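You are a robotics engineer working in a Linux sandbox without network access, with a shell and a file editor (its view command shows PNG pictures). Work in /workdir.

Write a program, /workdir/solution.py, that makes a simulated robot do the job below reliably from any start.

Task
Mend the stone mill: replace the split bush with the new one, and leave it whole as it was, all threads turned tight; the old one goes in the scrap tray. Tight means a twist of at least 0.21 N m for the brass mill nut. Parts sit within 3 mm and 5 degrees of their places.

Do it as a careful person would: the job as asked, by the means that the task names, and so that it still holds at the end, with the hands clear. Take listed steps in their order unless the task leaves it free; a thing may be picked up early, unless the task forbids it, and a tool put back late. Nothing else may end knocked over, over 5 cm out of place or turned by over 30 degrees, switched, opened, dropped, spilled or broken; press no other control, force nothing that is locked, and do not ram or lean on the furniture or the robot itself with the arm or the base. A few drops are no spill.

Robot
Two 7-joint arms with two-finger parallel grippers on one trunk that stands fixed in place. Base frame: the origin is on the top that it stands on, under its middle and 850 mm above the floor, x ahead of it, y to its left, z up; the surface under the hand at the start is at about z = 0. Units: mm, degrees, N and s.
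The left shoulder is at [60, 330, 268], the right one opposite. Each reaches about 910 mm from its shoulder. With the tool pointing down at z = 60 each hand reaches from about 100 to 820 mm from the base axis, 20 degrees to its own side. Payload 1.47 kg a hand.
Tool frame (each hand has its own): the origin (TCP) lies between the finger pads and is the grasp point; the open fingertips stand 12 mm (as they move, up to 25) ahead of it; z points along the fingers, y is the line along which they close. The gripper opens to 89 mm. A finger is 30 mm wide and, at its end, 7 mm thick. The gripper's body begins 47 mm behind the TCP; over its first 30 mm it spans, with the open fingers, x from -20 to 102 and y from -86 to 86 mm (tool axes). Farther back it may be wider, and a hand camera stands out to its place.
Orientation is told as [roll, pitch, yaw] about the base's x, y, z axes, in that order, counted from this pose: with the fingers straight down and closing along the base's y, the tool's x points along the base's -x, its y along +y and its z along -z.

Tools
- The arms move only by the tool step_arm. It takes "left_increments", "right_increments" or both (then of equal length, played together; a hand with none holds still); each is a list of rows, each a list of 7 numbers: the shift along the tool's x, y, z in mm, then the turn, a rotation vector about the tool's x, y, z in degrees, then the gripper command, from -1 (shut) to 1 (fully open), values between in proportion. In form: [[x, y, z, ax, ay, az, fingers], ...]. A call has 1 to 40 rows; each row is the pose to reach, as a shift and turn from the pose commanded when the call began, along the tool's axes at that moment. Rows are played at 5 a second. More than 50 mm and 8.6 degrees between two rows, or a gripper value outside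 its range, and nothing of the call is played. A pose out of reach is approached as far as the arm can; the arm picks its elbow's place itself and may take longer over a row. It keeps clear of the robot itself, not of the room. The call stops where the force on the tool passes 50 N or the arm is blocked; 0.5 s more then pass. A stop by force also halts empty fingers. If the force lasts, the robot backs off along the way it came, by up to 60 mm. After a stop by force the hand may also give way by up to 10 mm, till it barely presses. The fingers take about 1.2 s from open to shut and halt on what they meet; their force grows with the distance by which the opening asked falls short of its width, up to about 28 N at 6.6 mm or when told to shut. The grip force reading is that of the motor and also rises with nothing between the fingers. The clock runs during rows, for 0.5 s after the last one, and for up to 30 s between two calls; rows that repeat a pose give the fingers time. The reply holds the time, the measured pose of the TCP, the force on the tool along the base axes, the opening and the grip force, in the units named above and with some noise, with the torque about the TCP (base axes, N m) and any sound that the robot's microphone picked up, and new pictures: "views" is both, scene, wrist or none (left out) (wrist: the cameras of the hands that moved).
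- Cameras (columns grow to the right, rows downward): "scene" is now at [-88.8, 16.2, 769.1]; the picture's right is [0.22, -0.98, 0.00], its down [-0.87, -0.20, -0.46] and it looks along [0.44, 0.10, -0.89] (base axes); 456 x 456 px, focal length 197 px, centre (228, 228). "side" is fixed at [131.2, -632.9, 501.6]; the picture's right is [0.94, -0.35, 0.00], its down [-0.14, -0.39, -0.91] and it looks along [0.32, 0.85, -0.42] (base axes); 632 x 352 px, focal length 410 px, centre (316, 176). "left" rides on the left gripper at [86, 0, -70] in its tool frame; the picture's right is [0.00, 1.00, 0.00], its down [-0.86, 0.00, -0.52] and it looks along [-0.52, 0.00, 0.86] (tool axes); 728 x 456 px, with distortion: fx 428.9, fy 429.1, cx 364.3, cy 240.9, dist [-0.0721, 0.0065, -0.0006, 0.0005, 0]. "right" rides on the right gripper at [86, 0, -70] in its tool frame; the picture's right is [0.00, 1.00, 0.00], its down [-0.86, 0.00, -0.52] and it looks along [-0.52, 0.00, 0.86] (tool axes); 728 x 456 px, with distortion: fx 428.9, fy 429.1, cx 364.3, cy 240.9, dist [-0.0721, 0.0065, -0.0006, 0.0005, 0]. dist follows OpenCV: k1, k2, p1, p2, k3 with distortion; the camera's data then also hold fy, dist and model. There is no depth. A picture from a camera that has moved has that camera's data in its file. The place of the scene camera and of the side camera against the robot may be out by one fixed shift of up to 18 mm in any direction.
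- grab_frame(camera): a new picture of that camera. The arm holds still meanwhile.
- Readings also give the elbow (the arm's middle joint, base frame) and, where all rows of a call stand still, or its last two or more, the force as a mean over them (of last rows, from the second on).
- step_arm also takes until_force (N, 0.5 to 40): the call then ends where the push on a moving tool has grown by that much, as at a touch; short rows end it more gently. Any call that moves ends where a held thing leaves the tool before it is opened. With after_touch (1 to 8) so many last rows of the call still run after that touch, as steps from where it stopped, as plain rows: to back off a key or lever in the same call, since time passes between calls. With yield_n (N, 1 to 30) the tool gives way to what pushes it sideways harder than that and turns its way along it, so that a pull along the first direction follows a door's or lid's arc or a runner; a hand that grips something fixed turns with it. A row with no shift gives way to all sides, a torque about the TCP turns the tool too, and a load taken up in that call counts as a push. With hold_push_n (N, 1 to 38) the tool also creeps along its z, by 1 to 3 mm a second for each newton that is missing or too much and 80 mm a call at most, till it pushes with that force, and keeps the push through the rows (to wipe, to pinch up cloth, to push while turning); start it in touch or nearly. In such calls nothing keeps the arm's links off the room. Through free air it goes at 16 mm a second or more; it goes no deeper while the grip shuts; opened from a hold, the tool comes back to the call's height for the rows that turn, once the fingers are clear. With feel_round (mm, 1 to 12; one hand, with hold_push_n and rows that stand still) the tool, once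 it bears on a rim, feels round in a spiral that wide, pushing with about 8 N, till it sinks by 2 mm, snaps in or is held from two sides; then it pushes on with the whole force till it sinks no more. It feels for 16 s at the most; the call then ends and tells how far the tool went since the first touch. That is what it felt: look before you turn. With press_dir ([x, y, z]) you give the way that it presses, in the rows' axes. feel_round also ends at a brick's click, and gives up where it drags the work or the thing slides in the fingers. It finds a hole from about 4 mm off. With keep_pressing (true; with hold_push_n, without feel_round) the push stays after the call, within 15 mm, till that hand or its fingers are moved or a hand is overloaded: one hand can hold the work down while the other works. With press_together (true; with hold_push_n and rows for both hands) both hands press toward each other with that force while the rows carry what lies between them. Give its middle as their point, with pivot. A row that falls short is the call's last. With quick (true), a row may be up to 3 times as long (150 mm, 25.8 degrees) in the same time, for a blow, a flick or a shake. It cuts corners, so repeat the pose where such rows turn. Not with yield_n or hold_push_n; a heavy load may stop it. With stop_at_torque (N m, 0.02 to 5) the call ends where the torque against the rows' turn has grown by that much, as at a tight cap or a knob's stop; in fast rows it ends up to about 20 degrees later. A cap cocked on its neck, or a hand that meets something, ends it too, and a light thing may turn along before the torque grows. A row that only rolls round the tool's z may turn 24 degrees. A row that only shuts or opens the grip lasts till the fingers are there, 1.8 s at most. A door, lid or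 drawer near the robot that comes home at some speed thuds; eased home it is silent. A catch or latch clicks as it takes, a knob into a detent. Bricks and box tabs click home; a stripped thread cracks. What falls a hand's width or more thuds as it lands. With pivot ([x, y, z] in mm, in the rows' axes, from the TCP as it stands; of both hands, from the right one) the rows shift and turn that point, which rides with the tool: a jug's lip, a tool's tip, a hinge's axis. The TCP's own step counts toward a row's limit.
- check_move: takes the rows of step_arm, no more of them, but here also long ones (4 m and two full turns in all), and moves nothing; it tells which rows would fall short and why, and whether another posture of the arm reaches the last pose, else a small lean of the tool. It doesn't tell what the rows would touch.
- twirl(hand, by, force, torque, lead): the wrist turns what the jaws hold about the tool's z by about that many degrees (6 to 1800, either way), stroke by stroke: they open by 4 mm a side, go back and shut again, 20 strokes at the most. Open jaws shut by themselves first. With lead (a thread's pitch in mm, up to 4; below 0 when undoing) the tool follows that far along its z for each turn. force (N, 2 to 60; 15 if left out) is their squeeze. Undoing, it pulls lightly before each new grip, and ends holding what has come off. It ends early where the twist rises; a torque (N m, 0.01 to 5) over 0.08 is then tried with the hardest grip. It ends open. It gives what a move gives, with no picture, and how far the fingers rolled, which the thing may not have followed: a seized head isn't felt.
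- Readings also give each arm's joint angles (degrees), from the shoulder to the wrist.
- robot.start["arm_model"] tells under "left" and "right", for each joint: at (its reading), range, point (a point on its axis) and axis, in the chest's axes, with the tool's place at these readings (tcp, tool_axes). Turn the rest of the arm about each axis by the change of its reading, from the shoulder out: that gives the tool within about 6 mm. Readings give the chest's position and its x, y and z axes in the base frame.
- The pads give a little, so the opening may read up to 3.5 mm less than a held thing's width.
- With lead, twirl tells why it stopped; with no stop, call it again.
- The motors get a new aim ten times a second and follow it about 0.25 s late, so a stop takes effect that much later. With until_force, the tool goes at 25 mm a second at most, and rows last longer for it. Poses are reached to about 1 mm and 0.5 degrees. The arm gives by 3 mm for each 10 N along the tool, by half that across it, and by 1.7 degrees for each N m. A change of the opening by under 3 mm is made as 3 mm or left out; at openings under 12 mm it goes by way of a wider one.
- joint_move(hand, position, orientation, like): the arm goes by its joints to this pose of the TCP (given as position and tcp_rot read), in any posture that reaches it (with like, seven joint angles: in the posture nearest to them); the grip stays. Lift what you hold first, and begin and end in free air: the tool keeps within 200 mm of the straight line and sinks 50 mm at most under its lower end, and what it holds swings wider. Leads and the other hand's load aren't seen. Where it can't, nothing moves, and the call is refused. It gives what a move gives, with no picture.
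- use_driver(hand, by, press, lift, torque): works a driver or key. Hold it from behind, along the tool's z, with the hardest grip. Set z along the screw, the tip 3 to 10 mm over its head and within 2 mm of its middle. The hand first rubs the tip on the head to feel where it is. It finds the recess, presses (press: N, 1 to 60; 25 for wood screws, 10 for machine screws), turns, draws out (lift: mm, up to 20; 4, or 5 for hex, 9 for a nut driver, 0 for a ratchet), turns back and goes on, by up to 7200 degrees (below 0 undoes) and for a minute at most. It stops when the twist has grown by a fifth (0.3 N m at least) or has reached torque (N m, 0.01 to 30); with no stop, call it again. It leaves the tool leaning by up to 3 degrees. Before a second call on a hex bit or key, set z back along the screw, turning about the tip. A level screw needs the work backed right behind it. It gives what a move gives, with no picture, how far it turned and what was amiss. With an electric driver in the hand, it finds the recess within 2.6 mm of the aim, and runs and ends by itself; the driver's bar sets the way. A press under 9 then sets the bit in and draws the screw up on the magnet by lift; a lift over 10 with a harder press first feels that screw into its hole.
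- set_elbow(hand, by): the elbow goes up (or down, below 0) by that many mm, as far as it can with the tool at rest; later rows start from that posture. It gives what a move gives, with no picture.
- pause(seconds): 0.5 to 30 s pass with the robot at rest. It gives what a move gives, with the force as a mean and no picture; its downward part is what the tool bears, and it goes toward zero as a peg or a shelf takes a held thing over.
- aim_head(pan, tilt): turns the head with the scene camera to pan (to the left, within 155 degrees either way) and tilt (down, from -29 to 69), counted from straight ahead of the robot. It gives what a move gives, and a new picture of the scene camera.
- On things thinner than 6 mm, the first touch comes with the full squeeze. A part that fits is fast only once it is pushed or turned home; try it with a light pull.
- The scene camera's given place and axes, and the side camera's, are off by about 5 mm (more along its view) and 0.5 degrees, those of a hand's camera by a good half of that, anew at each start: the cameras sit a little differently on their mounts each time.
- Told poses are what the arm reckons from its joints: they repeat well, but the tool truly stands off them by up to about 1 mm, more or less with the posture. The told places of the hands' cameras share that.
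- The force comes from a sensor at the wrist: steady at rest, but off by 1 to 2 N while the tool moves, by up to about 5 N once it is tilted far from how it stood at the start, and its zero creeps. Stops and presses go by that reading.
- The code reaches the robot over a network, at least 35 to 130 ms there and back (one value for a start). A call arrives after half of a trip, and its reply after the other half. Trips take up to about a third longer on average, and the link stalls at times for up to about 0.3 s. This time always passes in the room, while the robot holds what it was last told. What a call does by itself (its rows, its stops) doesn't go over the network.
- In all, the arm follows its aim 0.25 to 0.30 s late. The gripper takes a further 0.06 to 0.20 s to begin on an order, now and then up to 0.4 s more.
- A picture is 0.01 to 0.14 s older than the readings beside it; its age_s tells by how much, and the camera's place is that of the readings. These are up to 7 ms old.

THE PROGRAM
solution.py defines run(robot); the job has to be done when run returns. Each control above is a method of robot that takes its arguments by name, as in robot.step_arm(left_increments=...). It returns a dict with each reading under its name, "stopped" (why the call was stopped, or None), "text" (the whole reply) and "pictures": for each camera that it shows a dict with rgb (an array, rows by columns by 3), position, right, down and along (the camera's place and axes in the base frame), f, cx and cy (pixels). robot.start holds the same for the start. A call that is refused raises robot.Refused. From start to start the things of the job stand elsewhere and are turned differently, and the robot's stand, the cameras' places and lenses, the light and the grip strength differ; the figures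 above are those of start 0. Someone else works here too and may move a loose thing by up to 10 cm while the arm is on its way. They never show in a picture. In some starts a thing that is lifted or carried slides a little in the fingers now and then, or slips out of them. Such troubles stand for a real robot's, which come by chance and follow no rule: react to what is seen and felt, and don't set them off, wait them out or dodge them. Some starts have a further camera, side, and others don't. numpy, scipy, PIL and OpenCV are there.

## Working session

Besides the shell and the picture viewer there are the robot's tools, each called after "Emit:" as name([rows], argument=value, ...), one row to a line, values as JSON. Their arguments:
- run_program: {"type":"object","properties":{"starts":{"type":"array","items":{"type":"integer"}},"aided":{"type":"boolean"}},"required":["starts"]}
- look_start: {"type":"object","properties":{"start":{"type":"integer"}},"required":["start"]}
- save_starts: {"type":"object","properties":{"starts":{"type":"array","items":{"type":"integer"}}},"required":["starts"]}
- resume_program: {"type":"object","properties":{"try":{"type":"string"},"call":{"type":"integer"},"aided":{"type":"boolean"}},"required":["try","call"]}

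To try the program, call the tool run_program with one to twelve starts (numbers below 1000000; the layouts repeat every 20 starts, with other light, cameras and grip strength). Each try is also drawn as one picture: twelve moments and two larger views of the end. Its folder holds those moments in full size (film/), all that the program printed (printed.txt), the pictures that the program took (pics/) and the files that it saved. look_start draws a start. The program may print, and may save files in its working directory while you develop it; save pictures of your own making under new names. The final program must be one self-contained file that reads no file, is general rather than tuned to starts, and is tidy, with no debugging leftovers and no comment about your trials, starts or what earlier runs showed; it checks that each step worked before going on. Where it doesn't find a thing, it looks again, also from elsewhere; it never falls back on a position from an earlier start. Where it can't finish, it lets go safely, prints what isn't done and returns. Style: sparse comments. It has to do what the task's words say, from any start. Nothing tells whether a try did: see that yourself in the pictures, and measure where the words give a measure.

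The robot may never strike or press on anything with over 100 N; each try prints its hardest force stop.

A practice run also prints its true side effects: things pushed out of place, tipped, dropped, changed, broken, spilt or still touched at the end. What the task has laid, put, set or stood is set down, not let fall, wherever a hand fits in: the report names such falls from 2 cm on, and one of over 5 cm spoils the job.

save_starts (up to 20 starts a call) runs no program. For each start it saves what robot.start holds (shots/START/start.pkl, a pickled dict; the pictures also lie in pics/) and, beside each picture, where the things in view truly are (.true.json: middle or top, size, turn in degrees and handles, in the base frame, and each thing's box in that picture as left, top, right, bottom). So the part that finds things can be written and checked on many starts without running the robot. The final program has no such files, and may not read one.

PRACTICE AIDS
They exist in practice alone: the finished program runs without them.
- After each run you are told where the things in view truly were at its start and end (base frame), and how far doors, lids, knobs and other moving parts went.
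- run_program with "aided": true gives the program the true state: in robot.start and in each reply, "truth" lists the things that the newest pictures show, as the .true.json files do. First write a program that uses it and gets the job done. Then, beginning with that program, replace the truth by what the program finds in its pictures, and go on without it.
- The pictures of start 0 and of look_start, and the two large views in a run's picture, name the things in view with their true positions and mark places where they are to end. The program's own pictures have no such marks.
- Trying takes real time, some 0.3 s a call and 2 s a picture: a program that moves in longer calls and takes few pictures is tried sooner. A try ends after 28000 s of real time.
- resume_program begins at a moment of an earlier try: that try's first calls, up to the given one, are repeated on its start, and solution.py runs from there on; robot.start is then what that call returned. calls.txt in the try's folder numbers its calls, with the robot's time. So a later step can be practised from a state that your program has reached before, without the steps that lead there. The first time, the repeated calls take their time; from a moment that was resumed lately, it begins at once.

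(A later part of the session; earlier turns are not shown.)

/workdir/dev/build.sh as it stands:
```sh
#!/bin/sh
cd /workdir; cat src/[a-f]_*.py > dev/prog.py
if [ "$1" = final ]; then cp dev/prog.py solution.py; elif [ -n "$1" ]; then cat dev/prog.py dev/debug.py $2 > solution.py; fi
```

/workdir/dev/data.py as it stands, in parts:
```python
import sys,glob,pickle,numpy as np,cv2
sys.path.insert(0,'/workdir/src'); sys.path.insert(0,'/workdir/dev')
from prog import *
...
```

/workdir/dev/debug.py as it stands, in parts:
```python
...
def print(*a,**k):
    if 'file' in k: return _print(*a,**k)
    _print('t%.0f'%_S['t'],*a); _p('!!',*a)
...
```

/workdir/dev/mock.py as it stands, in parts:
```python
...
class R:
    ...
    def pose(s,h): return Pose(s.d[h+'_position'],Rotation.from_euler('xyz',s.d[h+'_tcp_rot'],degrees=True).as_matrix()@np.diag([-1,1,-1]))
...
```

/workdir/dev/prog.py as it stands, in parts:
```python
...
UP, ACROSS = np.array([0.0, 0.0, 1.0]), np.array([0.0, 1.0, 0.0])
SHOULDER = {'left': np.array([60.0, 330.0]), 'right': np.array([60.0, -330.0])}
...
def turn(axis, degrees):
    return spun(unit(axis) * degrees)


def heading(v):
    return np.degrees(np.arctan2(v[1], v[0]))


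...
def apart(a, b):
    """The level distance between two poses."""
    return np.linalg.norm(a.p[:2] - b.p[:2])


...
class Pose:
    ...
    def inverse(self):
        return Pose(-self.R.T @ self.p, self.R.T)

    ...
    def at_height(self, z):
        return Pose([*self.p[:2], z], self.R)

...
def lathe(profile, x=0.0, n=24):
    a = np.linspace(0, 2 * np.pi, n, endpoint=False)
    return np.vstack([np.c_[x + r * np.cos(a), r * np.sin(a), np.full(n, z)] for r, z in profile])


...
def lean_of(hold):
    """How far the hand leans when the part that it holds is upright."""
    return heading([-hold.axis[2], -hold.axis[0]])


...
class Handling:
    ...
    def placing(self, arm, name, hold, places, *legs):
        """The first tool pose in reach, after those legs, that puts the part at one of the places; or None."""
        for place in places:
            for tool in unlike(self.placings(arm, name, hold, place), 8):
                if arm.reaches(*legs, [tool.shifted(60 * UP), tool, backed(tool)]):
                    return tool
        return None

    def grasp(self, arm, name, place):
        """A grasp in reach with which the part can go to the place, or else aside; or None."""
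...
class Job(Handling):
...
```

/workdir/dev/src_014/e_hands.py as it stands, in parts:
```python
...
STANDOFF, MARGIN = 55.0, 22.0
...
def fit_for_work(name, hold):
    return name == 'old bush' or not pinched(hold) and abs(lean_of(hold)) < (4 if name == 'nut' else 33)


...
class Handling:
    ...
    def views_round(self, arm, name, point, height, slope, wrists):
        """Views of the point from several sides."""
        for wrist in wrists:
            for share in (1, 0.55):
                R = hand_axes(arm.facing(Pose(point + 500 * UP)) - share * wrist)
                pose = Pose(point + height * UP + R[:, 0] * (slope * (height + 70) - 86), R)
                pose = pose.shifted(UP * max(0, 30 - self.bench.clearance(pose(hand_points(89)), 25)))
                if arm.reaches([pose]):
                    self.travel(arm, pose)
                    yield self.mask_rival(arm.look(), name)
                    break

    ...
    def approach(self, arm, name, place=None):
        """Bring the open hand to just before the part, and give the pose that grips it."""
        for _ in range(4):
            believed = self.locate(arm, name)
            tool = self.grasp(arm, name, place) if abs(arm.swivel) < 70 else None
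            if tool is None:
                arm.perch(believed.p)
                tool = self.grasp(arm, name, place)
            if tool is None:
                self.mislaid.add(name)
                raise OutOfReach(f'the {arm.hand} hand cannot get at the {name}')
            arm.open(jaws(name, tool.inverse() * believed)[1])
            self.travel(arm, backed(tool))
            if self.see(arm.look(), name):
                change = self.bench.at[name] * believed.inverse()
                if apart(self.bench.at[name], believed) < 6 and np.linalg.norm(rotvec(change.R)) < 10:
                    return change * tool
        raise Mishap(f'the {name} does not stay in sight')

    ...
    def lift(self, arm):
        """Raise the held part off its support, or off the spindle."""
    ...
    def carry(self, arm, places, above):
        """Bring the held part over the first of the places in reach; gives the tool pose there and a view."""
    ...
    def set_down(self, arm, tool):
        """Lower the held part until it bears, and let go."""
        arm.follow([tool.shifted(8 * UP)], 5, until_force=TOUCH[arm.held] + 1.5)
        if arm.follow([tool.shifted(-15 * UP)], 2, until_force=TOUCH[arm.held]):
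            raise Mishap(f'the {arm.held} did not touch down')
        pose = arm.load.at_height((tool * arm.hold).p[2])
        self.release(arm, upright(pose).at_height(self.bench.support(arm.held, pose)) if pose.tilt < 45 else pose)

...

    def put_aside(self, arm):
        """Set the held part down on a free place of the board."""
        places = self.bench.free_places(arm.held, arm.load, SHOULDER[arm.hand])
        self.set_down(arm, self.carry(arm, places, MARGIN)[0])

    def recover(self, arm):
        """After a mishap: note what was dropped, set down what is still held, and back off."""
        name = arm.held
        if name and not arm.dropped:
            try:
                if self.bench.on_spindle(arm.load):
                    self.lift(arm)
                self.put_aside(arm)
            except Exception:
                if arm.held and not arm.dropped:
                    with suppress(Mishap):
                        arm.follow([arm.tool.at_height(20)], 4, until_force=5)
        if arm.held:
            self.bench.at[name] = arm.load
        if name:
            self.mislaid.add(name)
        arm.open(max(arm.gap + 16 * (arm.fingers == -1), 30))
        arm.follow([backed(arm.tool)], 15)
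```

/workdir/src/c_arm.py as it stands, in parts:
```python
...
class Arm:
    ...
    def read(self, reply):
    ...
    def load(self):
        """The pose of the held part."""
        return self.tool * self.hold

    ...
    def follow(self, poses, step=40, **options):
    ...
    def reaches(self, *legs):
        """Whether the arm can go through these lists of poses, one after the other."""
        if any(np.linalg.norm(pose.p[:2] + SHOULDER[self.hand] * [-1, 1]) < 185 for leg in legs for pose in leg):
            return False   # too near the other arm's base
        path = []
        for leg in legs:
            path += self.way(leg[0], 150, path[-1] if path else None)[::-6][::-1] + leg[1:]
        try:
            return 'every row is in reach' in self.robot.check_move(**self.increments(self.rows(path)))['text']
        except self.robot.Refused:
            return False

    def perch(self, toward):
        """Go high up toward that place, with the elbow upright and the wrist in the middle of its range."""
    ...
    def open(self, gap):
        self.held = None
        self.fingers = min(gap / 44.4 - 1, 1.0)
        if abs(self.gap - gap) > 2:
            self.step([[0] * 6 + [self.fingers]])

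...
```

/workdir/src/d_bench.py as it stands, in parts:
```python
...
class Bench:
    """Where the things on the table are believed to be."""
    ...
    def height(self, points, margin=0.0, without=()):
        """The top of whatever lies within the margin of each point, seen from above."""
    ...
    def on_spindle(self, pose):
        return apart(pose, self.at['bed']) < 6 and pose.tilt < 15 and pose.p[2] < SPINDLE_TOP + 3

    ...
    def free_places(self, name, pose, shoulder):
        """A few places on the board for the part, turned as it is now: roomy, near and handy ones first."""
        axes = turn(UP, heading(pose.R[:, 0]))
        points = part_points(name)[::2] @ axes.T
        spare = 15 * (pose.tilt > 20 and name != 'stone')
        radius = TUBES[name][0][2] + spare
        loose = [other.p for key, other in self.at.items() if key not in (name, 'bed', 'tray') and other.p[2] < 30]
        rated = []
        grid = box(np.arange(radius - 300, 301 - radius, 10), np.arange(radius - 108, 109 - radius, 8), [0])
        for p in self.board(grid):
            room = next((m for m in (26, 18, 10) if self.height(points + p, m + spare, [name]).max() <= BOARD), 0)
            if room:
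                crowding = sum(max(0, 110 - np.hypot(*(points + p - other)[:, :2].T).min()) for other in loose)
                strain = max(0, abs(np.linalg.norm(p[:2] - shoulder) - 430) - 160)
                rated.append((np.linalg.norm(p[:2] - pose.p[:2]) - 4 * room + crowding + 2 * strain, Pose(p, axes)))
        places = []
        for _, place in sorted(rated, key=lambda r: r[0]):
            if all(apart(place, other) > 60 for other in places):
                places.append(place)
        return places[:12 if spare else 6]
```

```bash
cd /workdir; python3 - <<'E'
def sub(f,a,b):
    s=open(f).read(); assert s.count(a)==1,(f,a,s.count(a)); open(f,'w').write(s.replace(a,b))
sub('src/d_bench.py','''                strain = max(0, abs(np.linalg.norm(p[:2] - shoulder) - 430) - 160)
                rated.append((np.linalg.norm(p[:2] - pose.p[:2]) - 4 * room + crowding + 2 * strain, Pose(p, axes)))
''','''                way, own, other = np.linalg.norm(p[:2] - [pose.p[:2], shoulder, shoulder * [1, -1]], axis=1)
                strain = max(0, abs(own - 430) - 160) + max(0, 280 - other)
                rated.append((way + 150 * (way < 40) - 4 * room + crowding + 2 * strain, Pose(p, axes)))
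''')
sub('src/c_arm.py','''        if any(np.linalg.norm(pose.p[:2] + SHOULDER[self.hand] * [-1, 1]) < 185 for leg in legs for pose in leg):
            return False   # too near the other arm's base
''','''        other_base = Pose([*SHOULDER[self.hand] * [1, -1], 0])
        if any(apart(pose, other_base) < 185 for leg in legs for pose in leg):
            return False
''')
E
dev/build.sh; cat > dev/z8.py <<'E'
import sys,json,glob; sys.path.insert(0,'/workdir/dev')
from prog import *
K={'new bush':'new bush','scrap tray':'tray','stone mill bed':'bed'}
for n in range(20):
    T={}
    for f in glob.glob('shots/%d/pics/*.true.json'%n):
        t=json.load(open(f)); t=t['things'] if isinstance(t,dict) else t
        for x in t:
            if x['name'] in K: T[K[x['name']]]=x
    if 'bed' not in T: print(n,'none'); continue
    yaw=T['bed']['yaw']+180; A=turn(UP,yaw)
    c=np.array(T['bed']['centre'],float); c[2]=8; c+=A@[19,0,0]
    b=Bench(Pose(c,A))
    b.at['tray']=Pose([*T['tray']['centre'][:2],8],A) if 'tray' in T else b.board*Pose([-243,0,0])
    b.at['new bush']=Pose([*T['new bush']['centre'][:2],8]) if 'new bush' in T else b.board*Pose([270,80,0])
    out='%2d bed %s '%(n,c[:2].round())
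    for name in ('nut','stone'):
        ps=b.free_places(name,b.at[name],SHOULDER['right']); b.at[name]=ps[0]
        out+=' %s '%name+' '.join('(%d,%d|%d,%d)'%(*b.board.inverse()(p.p)[:2],np.linalg.norm(p.p[:2]-[60,330]),np.linalg.norm(p.p[:2]-[60,-330])) for p in ps[:3 if name=='stone' else 1])
    print(out)
E
python3 dev/z8.py; mkdir -p /tmp/old; cat dev/src_014/[a-f]_*.py > /tmp/old/prog.py; sed 's#/workdir/dev#/tmp/old#' dev/z8.py > /tmp/old/z8.py; python3 /tmp/old/z8.py
```

```text
 0 bed [335. 115.]  nut (-124,75|393,377) stone (180,-10|287,686) (230,-50|325,749)
 1 bed [251.  89.]  nut (-124,75|377,317) stone (159,-57|270,630) (179,5|203,629) (219,-50|253,684)
 2 bed [265.  34.]  nut (135,-52|303,561) stone (190,22|211,583) (220,-58|273,640) (250,-2|212,647)
 3 bed [308.  88.]  nut (-124,75|385,343) stone (170,-26|310,654) (160,38|248,627) (230,-50|334,719)
 4 bed [246. -11.]  nut (135,-52|312,512) stone (220,-58|268,590) (190,21|220,533) (250,-2|204,597)
 5 bed [276.  15.]  nut (135,-52|325,550) stone (189,22|233,570) (230,-50|283,634)
 6 bed [287. 101.]  nut (-124,75|378,342) stone (169,-42|284,659) (179,21|219,648) (229,-50|288,718)
 7 bed [286. -11.]  nut (135,-52|350,533) stone (220,-18|279,594) (170,29|263,529)
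 8 bed [261. -35.]  nut (135,-52|337,498) stone (229,-49|277,580) (190,22|246,513)
 9 bed [318. 100.]  nut (-124,75|396,356) stone (169,-26|293,664) (160,38|233,631) (230,-34|296,722)
10 bed [259.   9.]  nut (135,-52|307,536) stone (220,-58|268,613) (190,21|215,555) (249,-2|205,619)
11 bed [253. -10.]  nut (135,-52|315,516) stone (220,-58|270,594) (190,21|223,535) (250,-2|207,599)
12 bed [ 262. -149.]  nut (135,-52|431,407) stone (190,21|343,415) (230,-50|361,484)
13 bed [350.   1.]  nut (135,-52|396,579) stone (190,22|304,587) (230,-26|335,645)
14 bed [287. 109.]  nut (-124,75|379,348) stone (170,-50|278,668) (180,13|213,653) (230,-42|264,720)
15 bed [280.  35.]  nut (135,-52|315,569) stone (190,22|224,589) (230,-50|277,653)
16 bed [270. -65.]  nut (135,-52|386,481) stone (190,21|293,502) (230,-50|335,565)
17 bed [268. -41.]  nut (135,-52|358,499) stone (229,-50|305,582) (189,21|266,518)
18 bed [255.  20.]  nut (135,-52|300,544) stone (220,-58|264,622) (190,22|207,565) (250,-2|201,630)
19 bed [240.  46.]  nut (-124,75|419,272) stone (170,-57|267,595) (180,6|205,583) (230,-49|240,648)
 0 bed [335. 115.]  nut (-124,75|393,377) stone (180,-2|279,683) (220,-50|325,740)
 1 bed [251.  89.]  nut (-124,75|377,317) stone (169,-25|237,629) (159,37|179,602) (229,-50|253,693)
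 2 bed [265.  34.]  nut (135,-52|303,561) stone (190,22|211,583) (230,-26|240,637)
 3 bed [308.  88.]  nut (-124,75|385,343) stone (170,-26|310,654) (160,38|248,627) (230,-50|334,719)
 4 bed [246. -11.]  nut (135,-52|312,512) stone (190,21|220,533) (230,-34|242,590)
 5 bed [276.  15.]  nut (135,-52|325,550) stone (189,22|233,570) (229,-26|260,625)
 6 bed [287. 101.]  nut (-124,75|378,342) stone (169,-26|268,654) (159,38|208,624) (229,-50|288,718)
 7 bed [286. -11.]  nut (135,-52|350,533) stone (190,21|258,551) (230,-26|282,606)
 8 bed [261. -35.]  nut (135,-52|337,498) stone (190,22|246,513) (229,-49|277,580)
 9 bed [318. 100.]  nut (-124,75|396,356) stone (180,-2|268,664) (220,-50|312,720) (249,6|257,726)
10 bed [259.   9.]  nut (135,-52|307,536) stone (190,21|215,555) (230,-26|235,609)
11 bed [253. -10.]  nut (135,-52|315,516) stone (190,21|223,535) (230,-26|237,589)
12 bed [ 262. -149.]  nut (135,-52|431,407) stone (190,21|343,415) (230,-50|361,484)
13 bed [350.   1.]  nut (135,-52|396,579) stone (190,22|304,587) (230,-26|335,645)
14 bed [287. 109.]  nut (-124,75|379,348) stone (170,-26|254,658) (160,37|195,626) (230,-42|264,720)
15 bed [280.  35.]  nut (135,-52|315,569) stone (190,22|224,589) (230,-26|254,643)
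16 bed [270. -65.]  nut (135,-52|386,481) stone (190,21|293,502) (230,-50|335,565)
17 bed [268. -41.]  nut (135,-52|358,499) stone (189,21|266,518) (229,-50|305,582)
18 bed [255.  20.]  nut (135,-52|300,544) stone (190,22|207,565) (230,-26|230,619)
19 bed [240.  46.]  nut (135,-52|278,562) stone (190,22|186,588) (230,-25|217,641)
```

```bash
cd /workdir; cat > dev/z8.py <<'E'
import sys,json,glob; sys.path.insert(0,'/workdir/dev')
import pickle
from prog import *
class R:
    class Refused(Exception): pass
    start=pickle.load(open('/workdir/shots/0/start.pkl','rb'))
    def check_move(s,**k): return {'text':'every row is in reach'}
K={'new bush':'new bush','scrap tray':'tray','stone mill bed':'bed','top millstone':'stone','brass mill nut':'nut'}
for n in range(20):
    T={}
    for f in glob.glob('shots/%d/pics/*.true.json'%n):
        t=json.load(open(f)); t=t['things'] if isinstance(t,dict) else t
        for x in t:
            if x['name'] in K: T[K[x['name']]]=x
    yaw=T['bed']['yaw']+180; A=turn(UP,yaw)
    c=np.array(T['nut']['centre'],float); c[2]=8
    job=Job(R()); job.bench=b=Bench(Pose(c,A)); arm=job.right
    b.at['tray']=Pose([*T['tray']['centre'][:2],8],A) if 'tray' in T else b.board*Pose([-243,0,0])
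    b.at['new bush']=Pose([*T['new bush']['centre'][:2],8]) if 'new bush' in T else b.board*Pose([270,80,0])
    out='%2d bed %-12s '%(n,c[:2].round())
    for name in ('nut','stone'):
        tool=job.grasp(arm,name,None); hold=tool.inverse()*b.at[name]
        ps=b.free_places(name,b.at[name],SHOULDER['right']); t=job.placing(arm,name,hold,ps); p=(t*hold).at_height(8); b.at[name]=p
        k=int(np.argmin([apart(p,q) for q in ps]))
        out+=' %s #%d (%d,%d|%d,%d) spin %d lean %d'%(name,k,*b.board.inverse()(p.p)[:2],np.linalg.norm(t.p[:2]-[60,330]),np.linalg.norm(t.p[:2]-[60,-330]),heading(hold.R[:,0]),lean_of(hold))
    print(out)
E
python3 dev/z8.py; sed 's#/workdir/dev#/tmp/old#' dev/z8.py > /tmp/old/z8.py; python3 /tmp/old/z8.py
```

```text
 0 bed [335. 113.]   nut #1 (-124,-76|490,474) spin -29 lean 0 stone #0 (180,-10|287,685) spin 0 lean 0
 1 bed [251.  87.]   nut #0 (-124,75|379,316) spin -27 lean 0 stone #1 (180,6|204,627) spin 0 lean 0
 2 bed [265.  32.]   nut #1 (-124,75|441,270) spin -29 lean 0 stone #1 (180,14|224,574) spin 0 lean 0
 3 bed [307.  86.]   nut #0 (-124,75|386,341) spin -21 lean 0 stone #0 (170,-25|309,652) spin 0 lean 0
 4 bed [246. -13.]   nut #1 (-124,-76|536,328) spin -31 lean 0 stone #1 (180,14|234,524) spin 0 lean 0
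 5 bed [276.  13.]   nut #1 (-124,-76|529,362) spin -29 lean 0 stone #1 (180,13|246,561) spin 0 lean 0
 6 bed [287.  99.]   nut #0 (-124,75|380,341) spin -27 lean 0 stone #1 (179,22|220,646) spin 0 lean 0
 7 bed [285. -13.]   nut #1 (145,11|294,511) spin -28 lean 0 stone #1 (240,-10|264,607) spin 0 lean 0
 8 bed [262. -37.]   nut #1 (145,11|289,475) spin -32 lean 0 stone #1 (219,22|227,540) spin 0 lean 0
 9 bed [318.  98.]   nut #1 (-124,-76|488,449) spin -29 lean 0 stone #0 (170,-26|293,662) spin 0 lean 0
10 bed [260.   7.]   nut #1 (-124,-76|525,353) spin -32 lean 0 stone #1 (179,14|230,546) spin 0 lean 0
11 bed [253. -12.]   nut #1 (-124,-76|538,336) spin -32 lean 0 stone #1 (179,14|237,526) spin 0 lean 0
12 bed [ 262. -151.]  nut #1 (145,11|388,379) spin -42 lean 0 stone #0 (220,-50|366,474) spin 60 lean 9
13 bed [350.  -1.]   nut #2 (145,11|336,551) spin -44 lean 0 stone #2 (220,21|293,612) spin 0 lean 0
14 bed [287. 107.]   nut #0 (-124,75|381,347) spin -31 lean 0 stone #1 (180,14|214,651) spin 0 lean 0
15 bed [280.  33.]   nut #2 (-124,-76|515,380) spin -29 lean 0 stone #1 (170,30|228,565) spin 0 lean 0
16 bed [270. -67.]   nut #1 (145,11|331,462) spin -37 lean 0 stone #1 (230,14|279,541) spin 0 lean 0
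17 bed [268. -43.]   nut #1 (145,11|305,478) spin -27 lean 0 stone #1 (229,13|250,556) spin 0 lean 0
18 bed [255.  18.]   nut #1 (-124,-76|514,354) spin -31 lean 0 stone #1 (180,13|221,556) spin 0 lean 0
19 bed [241.  44.]   nut #1 (-124,75|422,271) spin -29 lean 0 stone #1 (180,6|207,582) spin 0 lean 0
 0 bed [335. 113.]   nut #1 (-124,-76|490,474) spin -29 lean 0 stone #0 (180,-2|279,681) spin 0 lean 0
 1 bed [251.  87.]   nut #0 (-124,75|379,316) spin -27 lean 0 stone #0 (169,-26|237,627) spin 0 lean 0
 2 bed [265.  32.]   nut #1 (-124,75|441,270) spin -29 lean 0 stone #1 (170,30|216,560) spin 0 lean 0
 3 bed [307.  86.]   nut #0 (-124,75|386,341) spin -21 lean 0 stone #0 (170,-25|309,652) spin 0 lean 0
 4 bed [246. -13.]   nut #1 (145,11|262,493) spin -31 lean 0 stone #1 (220,22|202,559) spin 0 lean 0
 5 bed [276.  13.]   nut #1 (145,11|268,530) spin -29 lean 0 stone #0 (180,-58|306,591) spin 60 lean 9
 6 bed [287.  99.]   nut #0 (-124,75|380,341) spin -27 lean 0 stone #0 (169,-26|269,652) spin 0 lean 0
 7 bed [285. -13.]   nut #1 (145,11|294,511) spin -28 lean 0 stone #1 (240,-10|264,607) spin 0 lean 0
 8 bed [262. -37.]   nut #1 (145,11|289,475) spin -32 lean 0 stone #1 (219,22|227,540) spin 0 lean 0
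 9 bed [318.  98.]   nut #1 (-124,-76|488,449) spin -29 lean 0 stone #0 (180,-2|268,662) spin 0 lean 0
10 bed [260.   7.]   nut #1 (145,11|255,515) spin -32 lean 0 stone #1 (240,-9|217,611) spin 0 lean 0
11 bed [253. -12.]   nut #1 (145,11|264,495) spin -32 lean 0 stone #0 (219,-49|261,588) spin 60 lean 10
12 bed [ 262. -151.]  nut #1 (145,11|388,379) spin -42 lean 0 stone #0 (220,-50|366,474) spin 60 lean 9
13 bed [350.  -1.]   nut #2 (145,11|336,551) spin -44 lean 0 stone #2 (220,21|293,612) spin 0 lean 0
14 bed [287. 107.]   nut #0 (-124,75|381,347) spin -31 lean 0 stone #0 (170,-26|255,656) spin 0 lean 0
15 bed [280.  33.]   nut #2 (145,11|257,549) spin -29 lean 0 stone #2 (220,22|212,615) spin 0 lean 0
16 bed [270. -67.]   nut #1 (145,11|331,462) spin -37 lean 0 stone #1 (220,22|277,529) spin 0 lean 0
17 bed [268. -43.]   nut #1 (145,11|305,478) spin -27 lean 0 stone #1 (219,22|249,544) spin 0 lean 0
18 bed [255.  18.]   nut #1 (145,11|246,525) spin -31 lean 0 stone #2 (230,13|195,604) spin 0 lean 0
19 bed [241.  44.]   nut #1 (-124,75|422,271) spin -29 lean 0 stone #0 (180,-26|235,592) spin 0 lean 0
```

```bash
cd /workdir; python3 - <<'E'
def sub(f,a,b):
    s=open(f).read(); assert s.count(a)==1,(f,a,s.count(a)); open(f,'w').write(s.replace(a,b))
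sub('src/d_bench.py','''                way, own, other = np.linalg.norm(p[:2] - [pose.p[:2], shoulder, shoulder * [1, -1]], axis=1)
                strain = max(0, abs(own - 430) - 160) + max(0, 280 - other)
''','''                crowding += 300 * (self.height(p + lathe([(88, 0)])).max() > 200)   # no room for the hand
                way, own, other = np.linalg.norm(p[:2] - [pose.p[:2], shoulder, shoulder * [1, -1]], axis=1)
                strain = max(0, abs(own - 430) - 160) + max(0, 280 - other)
''')
E
dev/build.sh; time python3 dev/z8.py
```

```text
 0 bed [335. 113.]   nut #1 (-124,-76|490,474) spin -29 lean 0 stone #0 (180,-10|287,685) spin 0 lean 0
 1 bed [251.  87.]   nut #0 (-124,75|379,316) spin -27 lean 0 stone #0 (169,-26|237,627) spin 0 lean 0
 2 bed [265.  32.]   nut #0 (-124,75|441,270) spin -29 lean 0 stone #0 (180,-26|259,589) spin 0 lean 0
 3 bed [307.  86.]   nut #0 (-124,75|386,341) spin -21 lean 0 stone #0 (170,-25|309,652) spin 0 lean 0
 4 bed [246. -13.]   nut #0 (-124,-76|536,328) spin -31 lean 0 stone #0 (180,-25|264,539) spin 0 lean 0
 5 bed [276.  13.]   nut #0 (145,-4|281,536) spin -29 lean 0 stone #0 (239,-26|258,632) spin 0 lean 0
 6 bed [287.  99.]   nut #0 (-124,75|380,341) spin -27 lean 0 stone #0 (169,-26|269,652) spin 0 lean 0
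 7 bed [285. -13.]   nut #0 (145,3|300,515) spin -28 lean 0 stone #0 (240,-26|279,613) spin 0 lean 0
 8 bed [262. -37.]   nut #0 (145,3|294,479) spin -32 lean 0 stone #0 (240,-26|253,577) spin 0 lean 0
 9 bed [318.  98.]   nut #1 (-124,-76|488,449) spin -29 lean 0 stone #0 (170,-26|293,662) spin 0 lean 0
10 bed [260.   7.]   nut #0 (-124,-76|525,353) spin -32 lean 0 stone #0 (180,-26|261,562) spin 0 lean 0
11 bed [253. -12.]   nut #0 (145,-12|280,505) spin -32 lean 0 stone #0 (239,-26|233,597) spin 0 lean 0
12 bed [ 262. -151.]  nut #0 (145,3|392,383) spin -42 lean 0 stone #0 (240,-26|338,480) spin 0 lean 0
13 bed [350.  -1.]   nut #0 (145,3|343,555) spin -44 lean 0 stone #0 (240,-26|332,652) spin 0 lean 0
14 bed [287. 107.]   nut #0 (-124,75|381,347) spin -31 lean 0 stone #0 (170,-26|255,656) spin 0 lean 0
15 bed [280.  33.]   nut #1 (-124,-76|515,380) spin -29 lean 0 stone #0 (170,-26|276,587) spin 0 lean 0
16 bed [270. -67.]   nut #0 (145,3|337,465) spin -37 lean 0 stone #0 (240,-26|310,564) spin 0 lean 0
17 bed [268. -43.]   nut #0 (145,3|311,481) spin -27 lean 0 stone #0 (239,-26|280,580) spin 0 lean 0
18 bed [255.  18.]   nut #0 (-124,-76|514,354) spin -31 lean 0 stone #0 (180,-26|254,571) spin 0 lean 0
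19 bed [241.  44.]   nut #0 (-124,75|422,271) spin -29 lean 0 stone #0 (180,-26|235,592) spin 0 lean 0
real	1m1.160s
user	1m0.749s
sys	0m0.073s
```

```bash
cd /workdir; python3 - <<'E'
def sub(f,a,b):
    s=open(f).read(); assert s.count(a)==1,(f,a,s.count(a)); open(f,'w').write(s.replace(a,b))
f='src/e_hands.py'
sub(f,'''            if tool is None:
                arm.perch(believed.p)
''','''            if tool is None or believed.tilt < 5 and not fit_for_work(name, tool.inverse() * believed):
                arm.perch(believed.p)
''')
sub(f,'''        for wrist in wrists:
            for share in (1, 0.55):
''','''        for wrist in wrists:
            if abs(arm.swivel) > 70:
                arm.perch(point)
            for share in (1, 0.55):
''')
sub(f,'''    def put_aside(self, arm):
        """Set the held part down on a free place of the board."""
        places = self.bench.free_places(arm.held, arm.load, SHOULDER[arm.hand])
        self.set_down(arm, self.carry(arm, places, MARGIN)[0])
''','''    def put_aside(self, arm, skip=0):
        """Set the held part down on a free place of the board."""
        places = self.bench.free_places(arm.held, arm.load, SHOULDER[arm.hand])
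        self.set_down(arm, self.carry(arm, places[skip:], MARGIN)[0])
''')
sub(f,'''        if name and not arm.dropped:
            try:
                if self.bench.on_spindle(arm.load):
                    self.lift(arm)
                self.put_aside(arm)
            except Exception:
                if arm.held and not arm.dropped:
                    with suppress(Mishap):
                        arm.follow([arm.tool.at_height(20)], 4, until_force=5)
        if arm.held:
''','''        for skip in (0, 1, 3):
            if arm.held and not arm.dropped:
                with suppress(Exception):
                    if self.bench.on_spindle(arm.load):
                        self.lift(arm)
                    self.put_aside(arm, skip)
        if arm.held and not arm.dropped:
            with suppress(Mishap):
                arm.follow([arm.tool.at_height(20)], 4, until_force=5)
        if arm.held:
''')
E
dev/build.sh; time python3 -u dev/mock.py; cat src/b_find.py
```

```text
new bush [200. 300.   8.] 0
   took new bush  rel lean 0 slant 0 hold [ 0.  0. 20.] wrist 3
   final tilt 0 lean 0
   0.7 s, 3 checks
new bush [256. 216.  25.] 96
   took new bush  rel lean 95 slant 1 hold [10.  -0.  18.1] wrist 128
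   put new bush [299. 165.  25.] tilt 90 lean 5
   took new bush  rel lean 50 slant 40 hold [ 7.7 -0.  25.4] wrist 91
   put new bush [306. 211.   8.] tilt 0 lean 45
   took new bush  rel lean 0 slant 0 hold [ 0.  0. 20.] wrist 51
   final tilt 0 lean 0
   3.2 s, 10 checks
new bush [246. 190.  25.] 96
   took new bush  rel lean 75 slant 21 hold [ 9.7  0.  21.6] wrist -94
   put new bush [237. 234.   8.] tilt 0 lean 60
   took new bush  rel lean 0 slant 0 hold [ 0.  0. 20.] wrist 5
   final tilt 0 lean 0
   2.0 s, 6 checks
new bush [276.  92.  55.] 96
   MISHAP the left hand cannot get at the new bush
   10.6 s, 0 checks
old bush [ 200. -157.   25.] 96
   took old bush  rel lean -95 slant 1 hold [-10.   -0.   18.1] wrist -42
   final tilt 90 lean 5
   0.8 s, 3 checks
nut [ 197. -140.   23.] 90
   took nut  rel lean -75 slant 15 hold [ 0.5 -0.  18.4] wrist -40
   put nut [ 203. -104.    8.] tilt 0 lean 45
   took nut  rel lean 0 slant 0 hold [ 0. -0. 18.] wrist 45
   final tilt 0 lean 0
   2.8 s, 6 checks
nut [ 195. -130.   29.] 180
   took nut  rel lean -155 slant 25 hold [ 4.2 -0.  19.5] wrist -51
   put nut [ 196. -112.   28.] tilt 92 lean 63
   took nut  rel lean -77 slant 15 hold [ 0.5  0.  18.4] wrist 30
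   put nut [ 348. -115.    8.] tilt 0 lean 45
   took nut  rel lean 0 slant 0 hold [ 0. -0. 18.] wrist 33
   final tilt 0 lean 0
   9.7 s, 25 checks
nut [280. -40.  38.] 0
   took nut  rel lean 0 slant 0 hold [ 4. -0. 18.] wrist 143
   final tilt 0 lean 0
   2.9 s, 3 checks
nut [270. -40.  53.] 90
   took nut PINCH rel lean 180 slant 0 hold [ 0.  0. 19.] wrist 143
   put nut [ 352. -100.   24.] tilt 90 lean 0
   took nut  rel lean 50 slant 40 hold [-0.4 -0.  18.2] wrist -65
   put nut [ 205. -109.    8.] tilt 0 lean 45
   took nut  rel lean 0 slant 0 hold [-0.  0. 18.] wrist 40
   final tilt 0 lean 0
   10.9 s, 9 checks


def robust(misses, spread):
    """Least squares that shrugs off stray edge points; spread is how far each unknown may lie from 0."""
    x = np.zeros(len(spread))
    for soft, loss in ((4.0, 'soft_l1'), (1.0, 'cauchy')):
        x = least_squares(lambda x: np.r_[misses(x), np.tile(x / spread, 6)], x, loss=loss, f_scale=soft,
                          x_scale=np.minimum(spread, 5), xtol=1e-3, ftol=1e-3, max_nfev=25).x
    return x, float(np.mean(np.minimum(np.abs(misses(x)), 4)))


def fit(sightings, name, pose, spread):
    """Shift and turn the pose, along and about those axes that have a spread, to match the sighted edges."""
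    spread = np.array(spread, float)
    middle = pose([0, 0, MIDDLE[name]])

    def moved(x):
        change = np.zeros(6)
        change[spread > 0] = x[:-1]
        return pose.turned(spun(change[3:]), middle).shifted(change[:3])

    def misses(x):
        trial = moved(x)
        return np.concatenate([view.distance(SHAPE[key], trial, edge) for view, key, edge in sightings]) - x[-1]

    x, miss = robust(misses, np.r_[spread[spread > 0], 0.4])
    return moved(x), miss


def feature(name):
    return 'crank' if name == 'stone' else name


def core(name):
    """The middle of the feature by which the part is told."""
    return np.vstack(SHAPE[feature(name)]).mean(0) if name == 'stone' else MIDDLE[name] * UP


def silhouette(view, key, pose):
    mask = view.draw(SHAPE[key], pose)
    if key == 'crank':
        mask &= ~view.draw(SHAPE['stone'], pose) | view.draw(SHAPE[key][1:], pose)
    return mask


def sighting(blob, key, pose):
    edge = blob.edge
    if key == 'crank' and len(edge):
        edge = edge[blob.view.distance(SHAPE['stone'], pose, edge) > 6]
    return blob.view, key, edge


def matching(view, key, pose, least):
    """Sightings of the blobs that cover about what the shape would at this pose, the best first."""
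    model = silhouette(view, key, pose)
    size = (model & ~view.hidden).sum()
    rated = [(b.overlap(model), b) for b in view.blobs(key) if least * size < b.area < size / least]
    found = [sighting(b, key, pose) for overlap, b in sorted(rated, key=lambda r: -r[0]) if overlap > least]
    return [s for s in found if len(s[2]) > 15]


def refine(views, name, pose, spread):
    """The pose fitted to what the views show near it, and the mean miss in pixels."""
    chosen, result = [], (pose, np.inf)
    for key, view in product(('crank', 'bore') if name == 'stone' else (name,), views):
        options = [(fit(chosen + [s], name, pose, spread), s) for s in matching(view, key, result[0], 0.3)[:3]]
        options = [o for o in options if matching(view, key, o[0][0], 0.6)]
        if options:
            result, best = min(options, key=lambda o: o[0][1])
            chosen.append(best)
    if name == 'stone' and spread[0] and all(key != 'bore' for _, key, _ in chosen):
        return result[0], np.inf
    return result


def spot_in(view, name, pose, reach):
    """The part as it stood at pose, but maybe shifted up to reach and turned about the vertical; or None."""
    key, inner = feature(name), core(name)
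    spread = [30, 30, 0, 0, 0, 40 if name in ('stone', 'tray') or name != 'nut' and pose.tilt > 20 else 0]
    found, miss = refine([view], name, pose, spread)
    if miss < 1.5:
        return found
    guesses = []
    for blob, angle in product(view.blobs(key), range(0, 360, 30) if spread[5] else [0]):
        guess = pose.turned(turn(UP, angle), pose.p)
        guess = guess.shifted(view.on_plane(blob.centre, guess(inner)[2])[0] - guess(inner))
        if apart(guess, pose) < reach:
            guesses.append((blob.overlap(silhouette(view, key, guess)), guess))
    guesses = [guess for overlap, guess in sorted(guesses, key=lambda g: -g[0])[:4] if overlap > 0.35]
    found, miss = min([(found, miss)] + [refine([view], name, g, spread) for g in guesses], key=lambda r: r[1])
    return found if miss < 1.5 else None


def meeting_point(first, second):
    """Where the rays through two blobs come closest, and how close."""
    a, b = (unit(blob.view.rays(blob.centre)[0]) for blob in (first, second))
    p, q = first.view.camera.p, second.view.camera.p
    s, t = np.linalg.lstsq(np.c_[a, -b], q - p, rcond=None)[0]
    return (p + s * a + q + t * b) / 2, np.linalg.norm(p + s * a - q - t * b)


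def glimpses(views, name):
    """Points at which two views see something of the part's colour and about its size."""
    points = []
    for first, second in combinations(views, 2):
        for pair in product(first.blobs(feature(name), 150), second.blobs(feature(name), 150)):
            point, gap = meeting_point(*pair)
            sizes = [b.area * (np.linalg.norm(point - b.view.camera.p) / b.view.f) ** 2 for b in pair]
            if gap < 12 and 200 < min(sizes) and max(sizes) < 2500:
                if all(np.linalg.norm(point - known) > 10 for known in points):
                    points.append(point)
    return points


def agreement(views, key, pose):
    """How well the shape at this pose covers the best blob of each view, from 0 to 1."""
    models = [silhouette(view, key, pose) & ~view.hidden for view in views]
    overlaps = [max((b.overlap(m) for b in v.blobs(key, m.sum() / 5)), default=0) for v, m in zip(views, models)]
    return np.average(overlaps, weights=[m.sum() + 1 for m in models])


def hole_shows(views, nut):
    """Above 0 if the views that face the nut's underside show its dark hole, below 0 if they show none."""
    votes = []
    for view in views:
        if unit(nut.p - view.camera.p) @ nut.axis > 0.5:
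            hole, ring = (view.sample(view.value * ~view.hidden, nut(lathe([(r, 0)]))[None]) for r in (1.5, 7))
            if hole.min() > 0:
                votes.append(1 if hole.mean() < 0.7 * np.median(ring) else -1)
    return np.sign(sum(votes))


def pose_about(views, name, point):
    """The part's pose about that point in whatever way it lies, and a rating of it up to about 1."""
    key, inner = feature(name), core(name)
    if name == 'stone':
        attitudes = [turn(UP, a) @ R for a in range(0, 360, 30)
                     for R in (np.eye(3), *(turn([np.cos(b), np.sin(b), 0], 25) for b in np.arange(4) * np.pi / 2))]
    else:
        attitudes = [turn(UP, a) @ turn(ACROSS, b) for a in range(0, 360, 30) for b in (45, 90, 135)]
        attitudes += [np.eye(3), turn(ACROSS, 180)]
    guesses = sorted((Pose(point - R @ inner, R) for R in attitudes), key=lambda g: -agreement(views, key, g))[:5]
    if name == 'nut':
        guesses += [g.turned(turn(g.R[:, 0], 180), point) for g in guesses] + [Pose(point - inner)]
    best, spread = (None, 0.0), [30, 30, 30, 60, 60, 60]
    for pose in guesses:
        for least in (0.2, 0.4):
            sightings = [s for view in views for s in matching(view, key, pose, least)[:1]]
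            pose, miss = fit(sightings, name, pose, spread) if len(sightings) > 1 else (pose, np.inf)
        if name == 'stone' and miss < 3:
            pose, miss = refine(views, name, pose, spread)
        rating = agreement(views, key, pose) - miss / 10
        if name == 'nut':
            rating += 0.05 * hole_shows(views, pose) + 0.02 * (pose.tilt < 10)
        best = max(best, (pose, rating), key=lambda b: b[1])
    return best


def slid_hold(view, name, hold):
    """The part's pose in the hand if its edges show that it has slid or pitched in the fingers; else None."""
    pivot = hold.p + hold.axis * (hold.axis @ (14 * UP - hold.p))
    slide, pitch = (a.ravel() for a in np.meshgrid(np.arange(-4, 26, 0.5), np.arange(-60, 61)))
    turns = spun(np.outer(pitch, ACROSS))
    angles = np.radians(np.linspace(-50, 50, 9))
    arc = np.outer(np.cos(angles), np.cross(hold.axis, ACROSS)) + np.outer(np.sin(angles), ACROSS)
    image = np.log(view.img + 12)
    score = -0.002 * (np.abs(slide) + np.abs(pitch))
    for x, radius, z, side in ARCS[name]:
        centres = hold([x, 0, z]) - pivot - slide[:, None, None] * hold.axis
        inner, outer = (view.sample(image, view.tool(pivot + (centres + side * r * arc) @ turns.transpose(0, 2, 1)))
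                        for r in (radius - 0.6, radius + 0.6))
        score += np.sqrt(np.linalg.norm(np.clip(inner - outer, -0.4, 0.4).mean(1), axis=1)) / len(ARCS[name])
    best = score.argmax()
    if score[best] < score[(np.abs(slide) < 3.6) & (np.abs(pitch) < 6.5)].max() + 0.045:
        return None
    return hold.shifted(-slide[best] * hold.axis).turned(turn(ACROSS, pitch[best] * (abs(pitch[best]) > 5)), pivot)


def calibrate(sightings, nut):
    """A hand camera's fix and the nut's pose from sightings of the seated nut, and the mean miss."""
    def misses(x):
        for view, _, _ in sightings:
            view.correct(x[:6])
        pose = nut.shifted([x[6], x[7], 0])
        return np.concatenate([view.distance(SHAPE['nut'], pose, edge) for view, _, edge in sightings]) - x[8]

    x, miss = robust(misses, np.array([2, 2, 3.3, 0.3, 0.3, 0.3, 30, 30, 0.5]))
    return x[:6], nut.shifted([x[6], x[7], 0]), miss


def find_mill(view):
    """The mill's pose in a wide view (a brass speck amid grey on blue), x along the board to the left; or None."""
    def blueness(points):
        return view.sample(view.blue, points[None]).mean()

    best = (0.25, None)
    for blob in view.blobs('nut', 6):
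        mill = Pose(view.on_plane(blob.centre, NUT_SEAT + 12)[0]).at_height(BOARD)
        around, within = (blueness(mill(lathe([(r, 0) for r in radii]))) for radii in ((140, 160, 180), (30, 60)))
        best = max(best, (around - 2 * within, mill), key=lambda b: b[0])
    if best[1] is None:
        return None
    board = box(np.arange(-305, 306, 10), np.arange(-115, 116, 5), (0,))
    return max((Pose(best[1].p, turn(UP, a)) for a in range(180)), key=lambda pose: blueness(pose(board)))
real	0m44.371s
user	0m43.587s
sys	0m0.086s
```

```bash
cd /workdir; sed "s#sys.path.insert(0,'/workdir/dev')#sys.path.insert(0,'/tmp/old')#" dev/mock.py > /tmp/old/mock.py; (python3 -u /tmp/old/mock.py > /tmp/old/mock.out 2>&1 &) ; timeout 500 python3 -u dev/mock2.py 0 14 2>&1 | cut -c1-170; cat /tmp/old/mock.out
```

```text
('012_start43', 'nut', 34, 5) found [257.7  41.2  51.7] h-63 t85.8 r 75 axis vs radial 24 true [254.0, 33.0, 52.0] 84
   took nut PINCH rel lean -85 slant 0 hold [ 8.  0. 19.] wrist -161
   put nut [354. -44.  23.] tilt 86 lean 0
   took nut  rel lean 56 slant 30 hold [-0.4 -0.  18.2] wrist -66
   put nut [219. -32.   8.] tilt 0 lean 45
   took nut  rel lean 0 slant 0 hold [-0. -0. 18.] wrist -135
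   OK right
   11.7 s, 8 checks
   took nut PINCH rel lean -86 slant 0 hold [ 8.  0. 19.] wrist 76
   put nut [228. -25.  23.] tilt 86 lean 0
   took nut  rel lean -50 slant 36 hold [ 0.4 -0.  18.2] wrist 46
   put nut [355. -55.   8.] tilt 0 lean 45
   took nut  rel lean 0 slant 0 hold [-0.  0. 18.] wrist 15
   OK left
   12.0 s, 8 checks
('012_start46', 'nut', 39, 5) found [242.6  40.6  56.5] h175 t177.3 r 76 axis vs radial -74 true [242.0, 40.0, 48.0] 180
   MISHAP the right hand cannot get at the nut
   28.9 s, 2 checks
   took nut  rel lean -179 slant 0 hold [ 8. -0. 19.] wrist 69
   put nut [214. -26.  29.] tilt 179 lean 0
   took nut  rel lean -155 slant 24 hold [ 4.2  0.  19.5] wrist 30
   put nut [225. 317.  28.] tilt 92 lean 63
   took nut  rel lean -75 slant 17 hold [ 0.5 -0.  18.4] wrist -32
   put nut [322. 299.   8.] tilt 0 lean 45
   took nut  rel lean 0 slant 0 hold [ 0. -0. 18.] wrist -82
   OK left
   23.1 s, 20 checks
('012_start41', 'old bush', 40, 2) found [245.4  18.2  38. ] h-9 t0.0 r 69 axis vs radial 5 true [247.0, 18.0, 66.0] 0
   took old bush  rel lean 0 slant 0 hold [-0.  0. 20.] wrist 0
   OK right
   1.0 s, 2 checks
   took old bush  rel lean 0 slant 0 hold [ 0.  0. 20.] wrist -1
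   OK left
   0.9 s, 2 checks
('012_start44', 'old bush', 24, 2) found [247.8 -81.8  38. ] h7 t0.0 r 69 axis vs radial 45 true [248.0, -82.0, 66.0] 0
   took old bush  rel lean 0 slant 0 hold [-0. -0. 20.] wrist 7
   OK right
   1.0 s, 2 checks
   took old bush  rel lean 0 slant 0 hold [ 0.  0. 20.] wrist -6
   OK left
   1.1 s, 2 checks
('012_start49', 'old bush', 24, 2) found [314.6  12.   50.8] h120 t59.6 r 61 axis vs radial -179 true [316.0, 37.0, 66.0] 60
   took old bush  rel lean -75 slant 15 hold [-9.7 -0.  21.6] wrist -40
   OK right
   0.8 s, 2 checks
   took old bush  rel lean 75 slant 15 hold [ 9.7  0.  21.6] wrist 36
   OK left
   0.8 s, 2 checks
('011_start21', 'nut', 38, 2) found [228.9   4.3  49.8] h74 t81.5 r 78 axis vs radial -143 true [227.0, 13.0, 52.0] 85
   MISHAP the right hand cannot get at the nut
   23.0 s, 0 checks
   took nut PINCH rel lean 79 slant 0 hold [ 8. -0. 19.] wrist 47
   put nut [183. -31.  23.] tilt 81 lean 0
   took nut  rel lean -40 slant 41 hold [ 0.3  0.  18.1] wrist 49
   put nut [302. -56.   8.] tilt 0 lean 40
   took nut  rel lean 0 slant 0 hold [ 0. -0. 18.] wrist 5
   OK left
   8.9 s, 8 checks
('011_start26', 'nut', 36, 2) found [274.8  22.5  50.7] h108 t80.5 r 74 axis vs radial -106 true [267.0, 28.0, 52.0] 84
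   took nut PINCH rel lean 64 slant 0 hold [ 8.  0. 19.] wrist 162
   put nut [348. -24.  22.] tilt 80 lean 0
   took nut  rel lean 50 slant 30 hold [-0.4  0.  18.2] wrist -62
   put nut [213. -27.   8.] tilt 0 lean 45
   took nut  rel lean 0 slant 0 hold [-0.  0. 18.] wrist -150
   OK right
   10.1 s, 8 checks
   took nut PINCH rel lean 56 slant 0 hold [ 8.  0. 16.] wrist 53
   put nut [220. -20.  22.] tilt 80 lean 0
   took nut  rel lean -45 slant 35 hold [ 0.4 -0.  18.1] wrist 49
   put nut [214. -27.   8.] tilt 0 lean 45
   took nut  rel lean 0 slant 0 hold [ 0. -0. 18.] wrist 54
   OK left
   8.9 s, 8 checks
('011_start31', 'nut', 18, 3) found [209.9  43.1  55.8] h62 t95.8 r 67 axis vs radial 104 true [204.0, 34.0, 52.0] 84
   took nut PINCH rel lean 146 slant 30 hold [-0.  0. 16.] wrist -53
   put nut [223. 136.  26.] tilt 101 lean 0
   took nut  rel lean 50 slant 51 hold [-0.4 -0.  18.7] wrist 105
   put nut [180. 136.   8.] tilt 0 lean 45
   took nut  rel lean 0 slant 0 hold [-0.  0. 18.] wrist 1
   OK right
   8.5 s, 8 checks
   took nut PINCH rel lean 146 slant 30 hold [-0.  0. 16.] wrist 143
   put nut [199. 128.  26.] tilt 101 lean 0
   took nut  rel lean -60 slant 41 hold [ 0.4  0.  18.3] wrist 68
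   put nut [259. 151.   8.] tilt 0 lean 45
   took nut  rel lean 0 slant 0 hold [-0.  0. 18.] wrist -123
   OK left
   9.9 s, 8 checks
('011_start29', 'nut', 37, 3) found [291.7 161.6  57.3] h160 t129.1 r 62 axis vs radial -178 true [295.0, 156.0, 53.0] 125
   MISHAP the right hand cannot get at the nut
   22.8 s, 0 checks
   MISHAP the left hand cannot get at the nut
   22.5 s, 0 checks
('011_start20', 'nut', 18, 2) found [313.4 136.8  97.1] h150 t39.7 r 38 axis vs radial 16 true [308.0, 141.0, 106.0] 38
   took nut  rel lean -38 slant 0 hold [ 0.3 -0.  18.1] wrist -70
   put nut [266. -16.   8.] tilt 0 lean 38
   took nut  rel lean 0 slant 0 hold [-0. -0. 18.] wrist -145
   OK right
   2.5 s, 5 checks
   took nut  rel lean 38 slant 0 hold [-0.3  0.  18.1] wrist 11
   put nut [368. 332.   8.] tilt 0 lean 38
   took nut  rel lean 0 slant 0 hold [ 0.  0. 18.] wrist -94
   OK left
   2.6 s, 5 checks
('011_start24', 'new bush', 33, 3) found [229.6  99.5  24.7] h-133 t96.7 r 140 axis vs radial 25 true [211.0, 121.0, 21.0] 96
   took new bush  rel lean -95 slant 2 hold [-18.    0.   18.1] wrist -55
   put new bush [160. 100.  25.] tilt 90 lean 5
   took new bush  rel lean -70 slant 20 hold [-9.4 -0.  22.4] wrist 1
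   put new bush [165. 140.   8.] tilt 0 lean 55
   took new bush  rel lean 0 slant 0 hold [-0. -0. 20.] wrist -1
   OK right
   8.7 s, 8 checks
   took new bush  rel lean 95 slant 2 hold [18.  -0.  18.1] wrist -4
   put new bush [168.  99.  25.] tilt 90 lean 5
   took new bush  rel lean 50 slant 40 hold [ 7.7 -0.  25.4] wrist 86
   put new bush [166. 145.   8.] tilt 0 lean 45
   took new bush  rel lean 0 slant 0 hold [-0.  0. 20.] wrist -5
   OK left
   8.4 s, 8 checks
('011_start24', 'new bush', 40, 3) found [229.3  98.5  23.9] h32 t97.8 r 139 axis vs radial 25 true [211.0, 121.0, 21.0] 96
   took new bush  rel lean -95 slant 3 hold [-18.   -0.   18.1] wrist -55
   put new bush [160. 100.  25.] tilt 90 lean 5
   took new bush  rel lean -70 slant 20 hold [-9.4 -0.  22.4] wrist 1
   put new bush [165. 140.   8.] tilt 0 lean 55
   took new bush  rel lean 0 slant 0 hold [ 0.  0. 20.] wrist 3
   OK right
   8.6 s, 8 checks
   took new bush  rel lean 95 slant 3 hold [18.   0.  18.1] wrist -5
   put new bush [168.  99.  25.] tilt 90 lean 5
   took new bush  rel lean 50 slant 40 hold [ 7.7 -0.  25.4] wrist 86
   put new bush [166. 145.   8.] tilt 0 lean 45
   took new bush  rel lean 0 slant 0 hold [ 0.  0. 20.] wrist 3
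   OK left
   7.9 s, 8 checks
('011_start20', 'new bush', 30, 2) found [326.8 178.6  53.6] h72 t78.3 r 75 axis vs radial -62 true [353.0, 185.0, 60.0] 77
   took new bush PINCH rel lean -69 slant 12 hold [-4. -0. 16.] wrist -38
   put new bush [236.   5.  25.] tilt 90 lean 0
   took new bush  rel lean 90 slant 0 hold [10. -0. 19.] wrist -78
   put new bush [264.   3.  25.] tilt 90 lean 0
   took new bush  rel lean 50 slant 40 hold [ 7.7 -0.  25.4] wrist -62
   put new bush [254. -13.   8.] tilt 0 lean 45
   took new bush  rel lean 0 slant 0 hold [ 0.  0. 20.] wrist 4
   OK right
   7.3 s, 11 checks
   took new bush PINCH rel lean 61 slant 12 hold [-4. -0. 16.] wrist -136
   put new bush [304. 402.  25.] tilt 90 lean 0
   took new bush  rel lean 70 slant 20 hold [ 9.4  0.  22.4] wrist -117
   put new bush [312. 366.   8.] tilt 0 lean 55
   took new bush  rel lean 0 slant 0 hold [ 0.  0. 20.] wrist -1
   OK left
   5.9 s, 8 checks
('011_start24', 'old bush', 24, 2) found [248.4 -42.9  60. ] h-5 t0.0 r 29 axis vs radial -169 true [248.0, -42.0, 88.0] 0
   took old bush  rel lean 0 slant 0 hold [ 0. -0. 20.] wrist -3
   OK right
   0.8 s, 2 checks
   took old bush  rel lean 0 slant 0 hold [-0. -0. 20.] wrist -3
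   OK left
   0.9 s, 2 checks
new bush [200. 300.   8.] 0
   took new bush  rel lean 0 slant 0 hold [ 0.  0. 20.] wrist 3
   final tilt 0 lean 0
   0.7 s, 3 checks
new bush [256. 216.  25.] 96
   took new bush  rel lean 95 slant 1 hold [10.  -0.  18.1] wrist 128
   put new bush [299. 165.  25.] tilt 90 lean 5
   took new bush  rel lean 45 slant 45 hold [ 7.1 -0.  26.1] wrist 96
   put new bush [300. 192.   8.] tilt 0 lean 45
   took new bush  rel lean 0 slant 0 hold [ 0.  0. 20.] wrist 43
   final tilt 0 lean 0
   3.5 s, 10 checks
new bush [246. 190.  25.] 96
   took new bush  rel lean 75 slant 21 hold [ 9.7 -0.  21.6] wrist -94
   put new bush [221. 190.   8.] tilt 0 lean 60
   took new bush  rel lean 0 slant 0 hold [ 0.  0. 20.] wrist 7
   final tilt 0 lean 0
   1.8 s, 6 checks
new bush [276.  92.  55.] 96
   MISHAP the left hand cannot get at the new bush
   10.5 s, 0 checks
old bush [ 200. -157.   25.] 96
   took old bush  rel lean -95 slant 1 hold [-10.   -0.   18.1] wrist -42
   final tilt 90 lean 5
   0.8 s, 3 checks
nut [ 197. -140.   23.] 90
   took nut  rel lean -75 slant 15 hold [ 0.5 -0.  18.4] wrist -40
   put nut [ 203. -114.    8.] tilt 0 lean 45
   took nut  rel lean 0 slant 0 hold [ 0. -0. 18.] wrist -1
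   final tilt 0 lean 0
   3.4 s, 6 checks
nut [ 195. -130.   29.] 180
   took nut  rel lean -165 slant 15 hold [ 0.1 -0.  19. ] wrist 48
   put nut [ 196. -112.   24.] tilt 92 lean 73
   took nut  rel lean -77 slant 15 hold [ 0.5 -0.  18.4] wrist 30
   put nut [ 203. -114.    8.] tilt 0 lean 45
   took nut  rel lean 0 slant 0 hold [-0.  0. 18.] wrist 3
   final tilt 0 lean 0
   5.6 s, 11 checks
nut [280. -40.  38.] 0
   took nut  rel lean 0 slant 0 hold [ 4. -0. 18.] wrist 143
   final tilt 0 lean 0
   3.0 s, 3 checks
nut [270. -40.  53.] 90
   took nut PINCH rel lean 180 slant 0 hold [ 0.  0. 19.] wrist 143
   put nut [ 352. -100.   24.] tilt 90 lean 0
   took nut  rel lean 50 slant 40 hold [-0.4 -0.  18.2] wrist -65
   put nut [ 205. -109.    8.] tilt 0 lean 45
   took nut  rel lean 0 slant 0 hold [-0. -0. 18.] wrist 47
   final tilt 0 lean 0
   10.7 s, 9 checks
```

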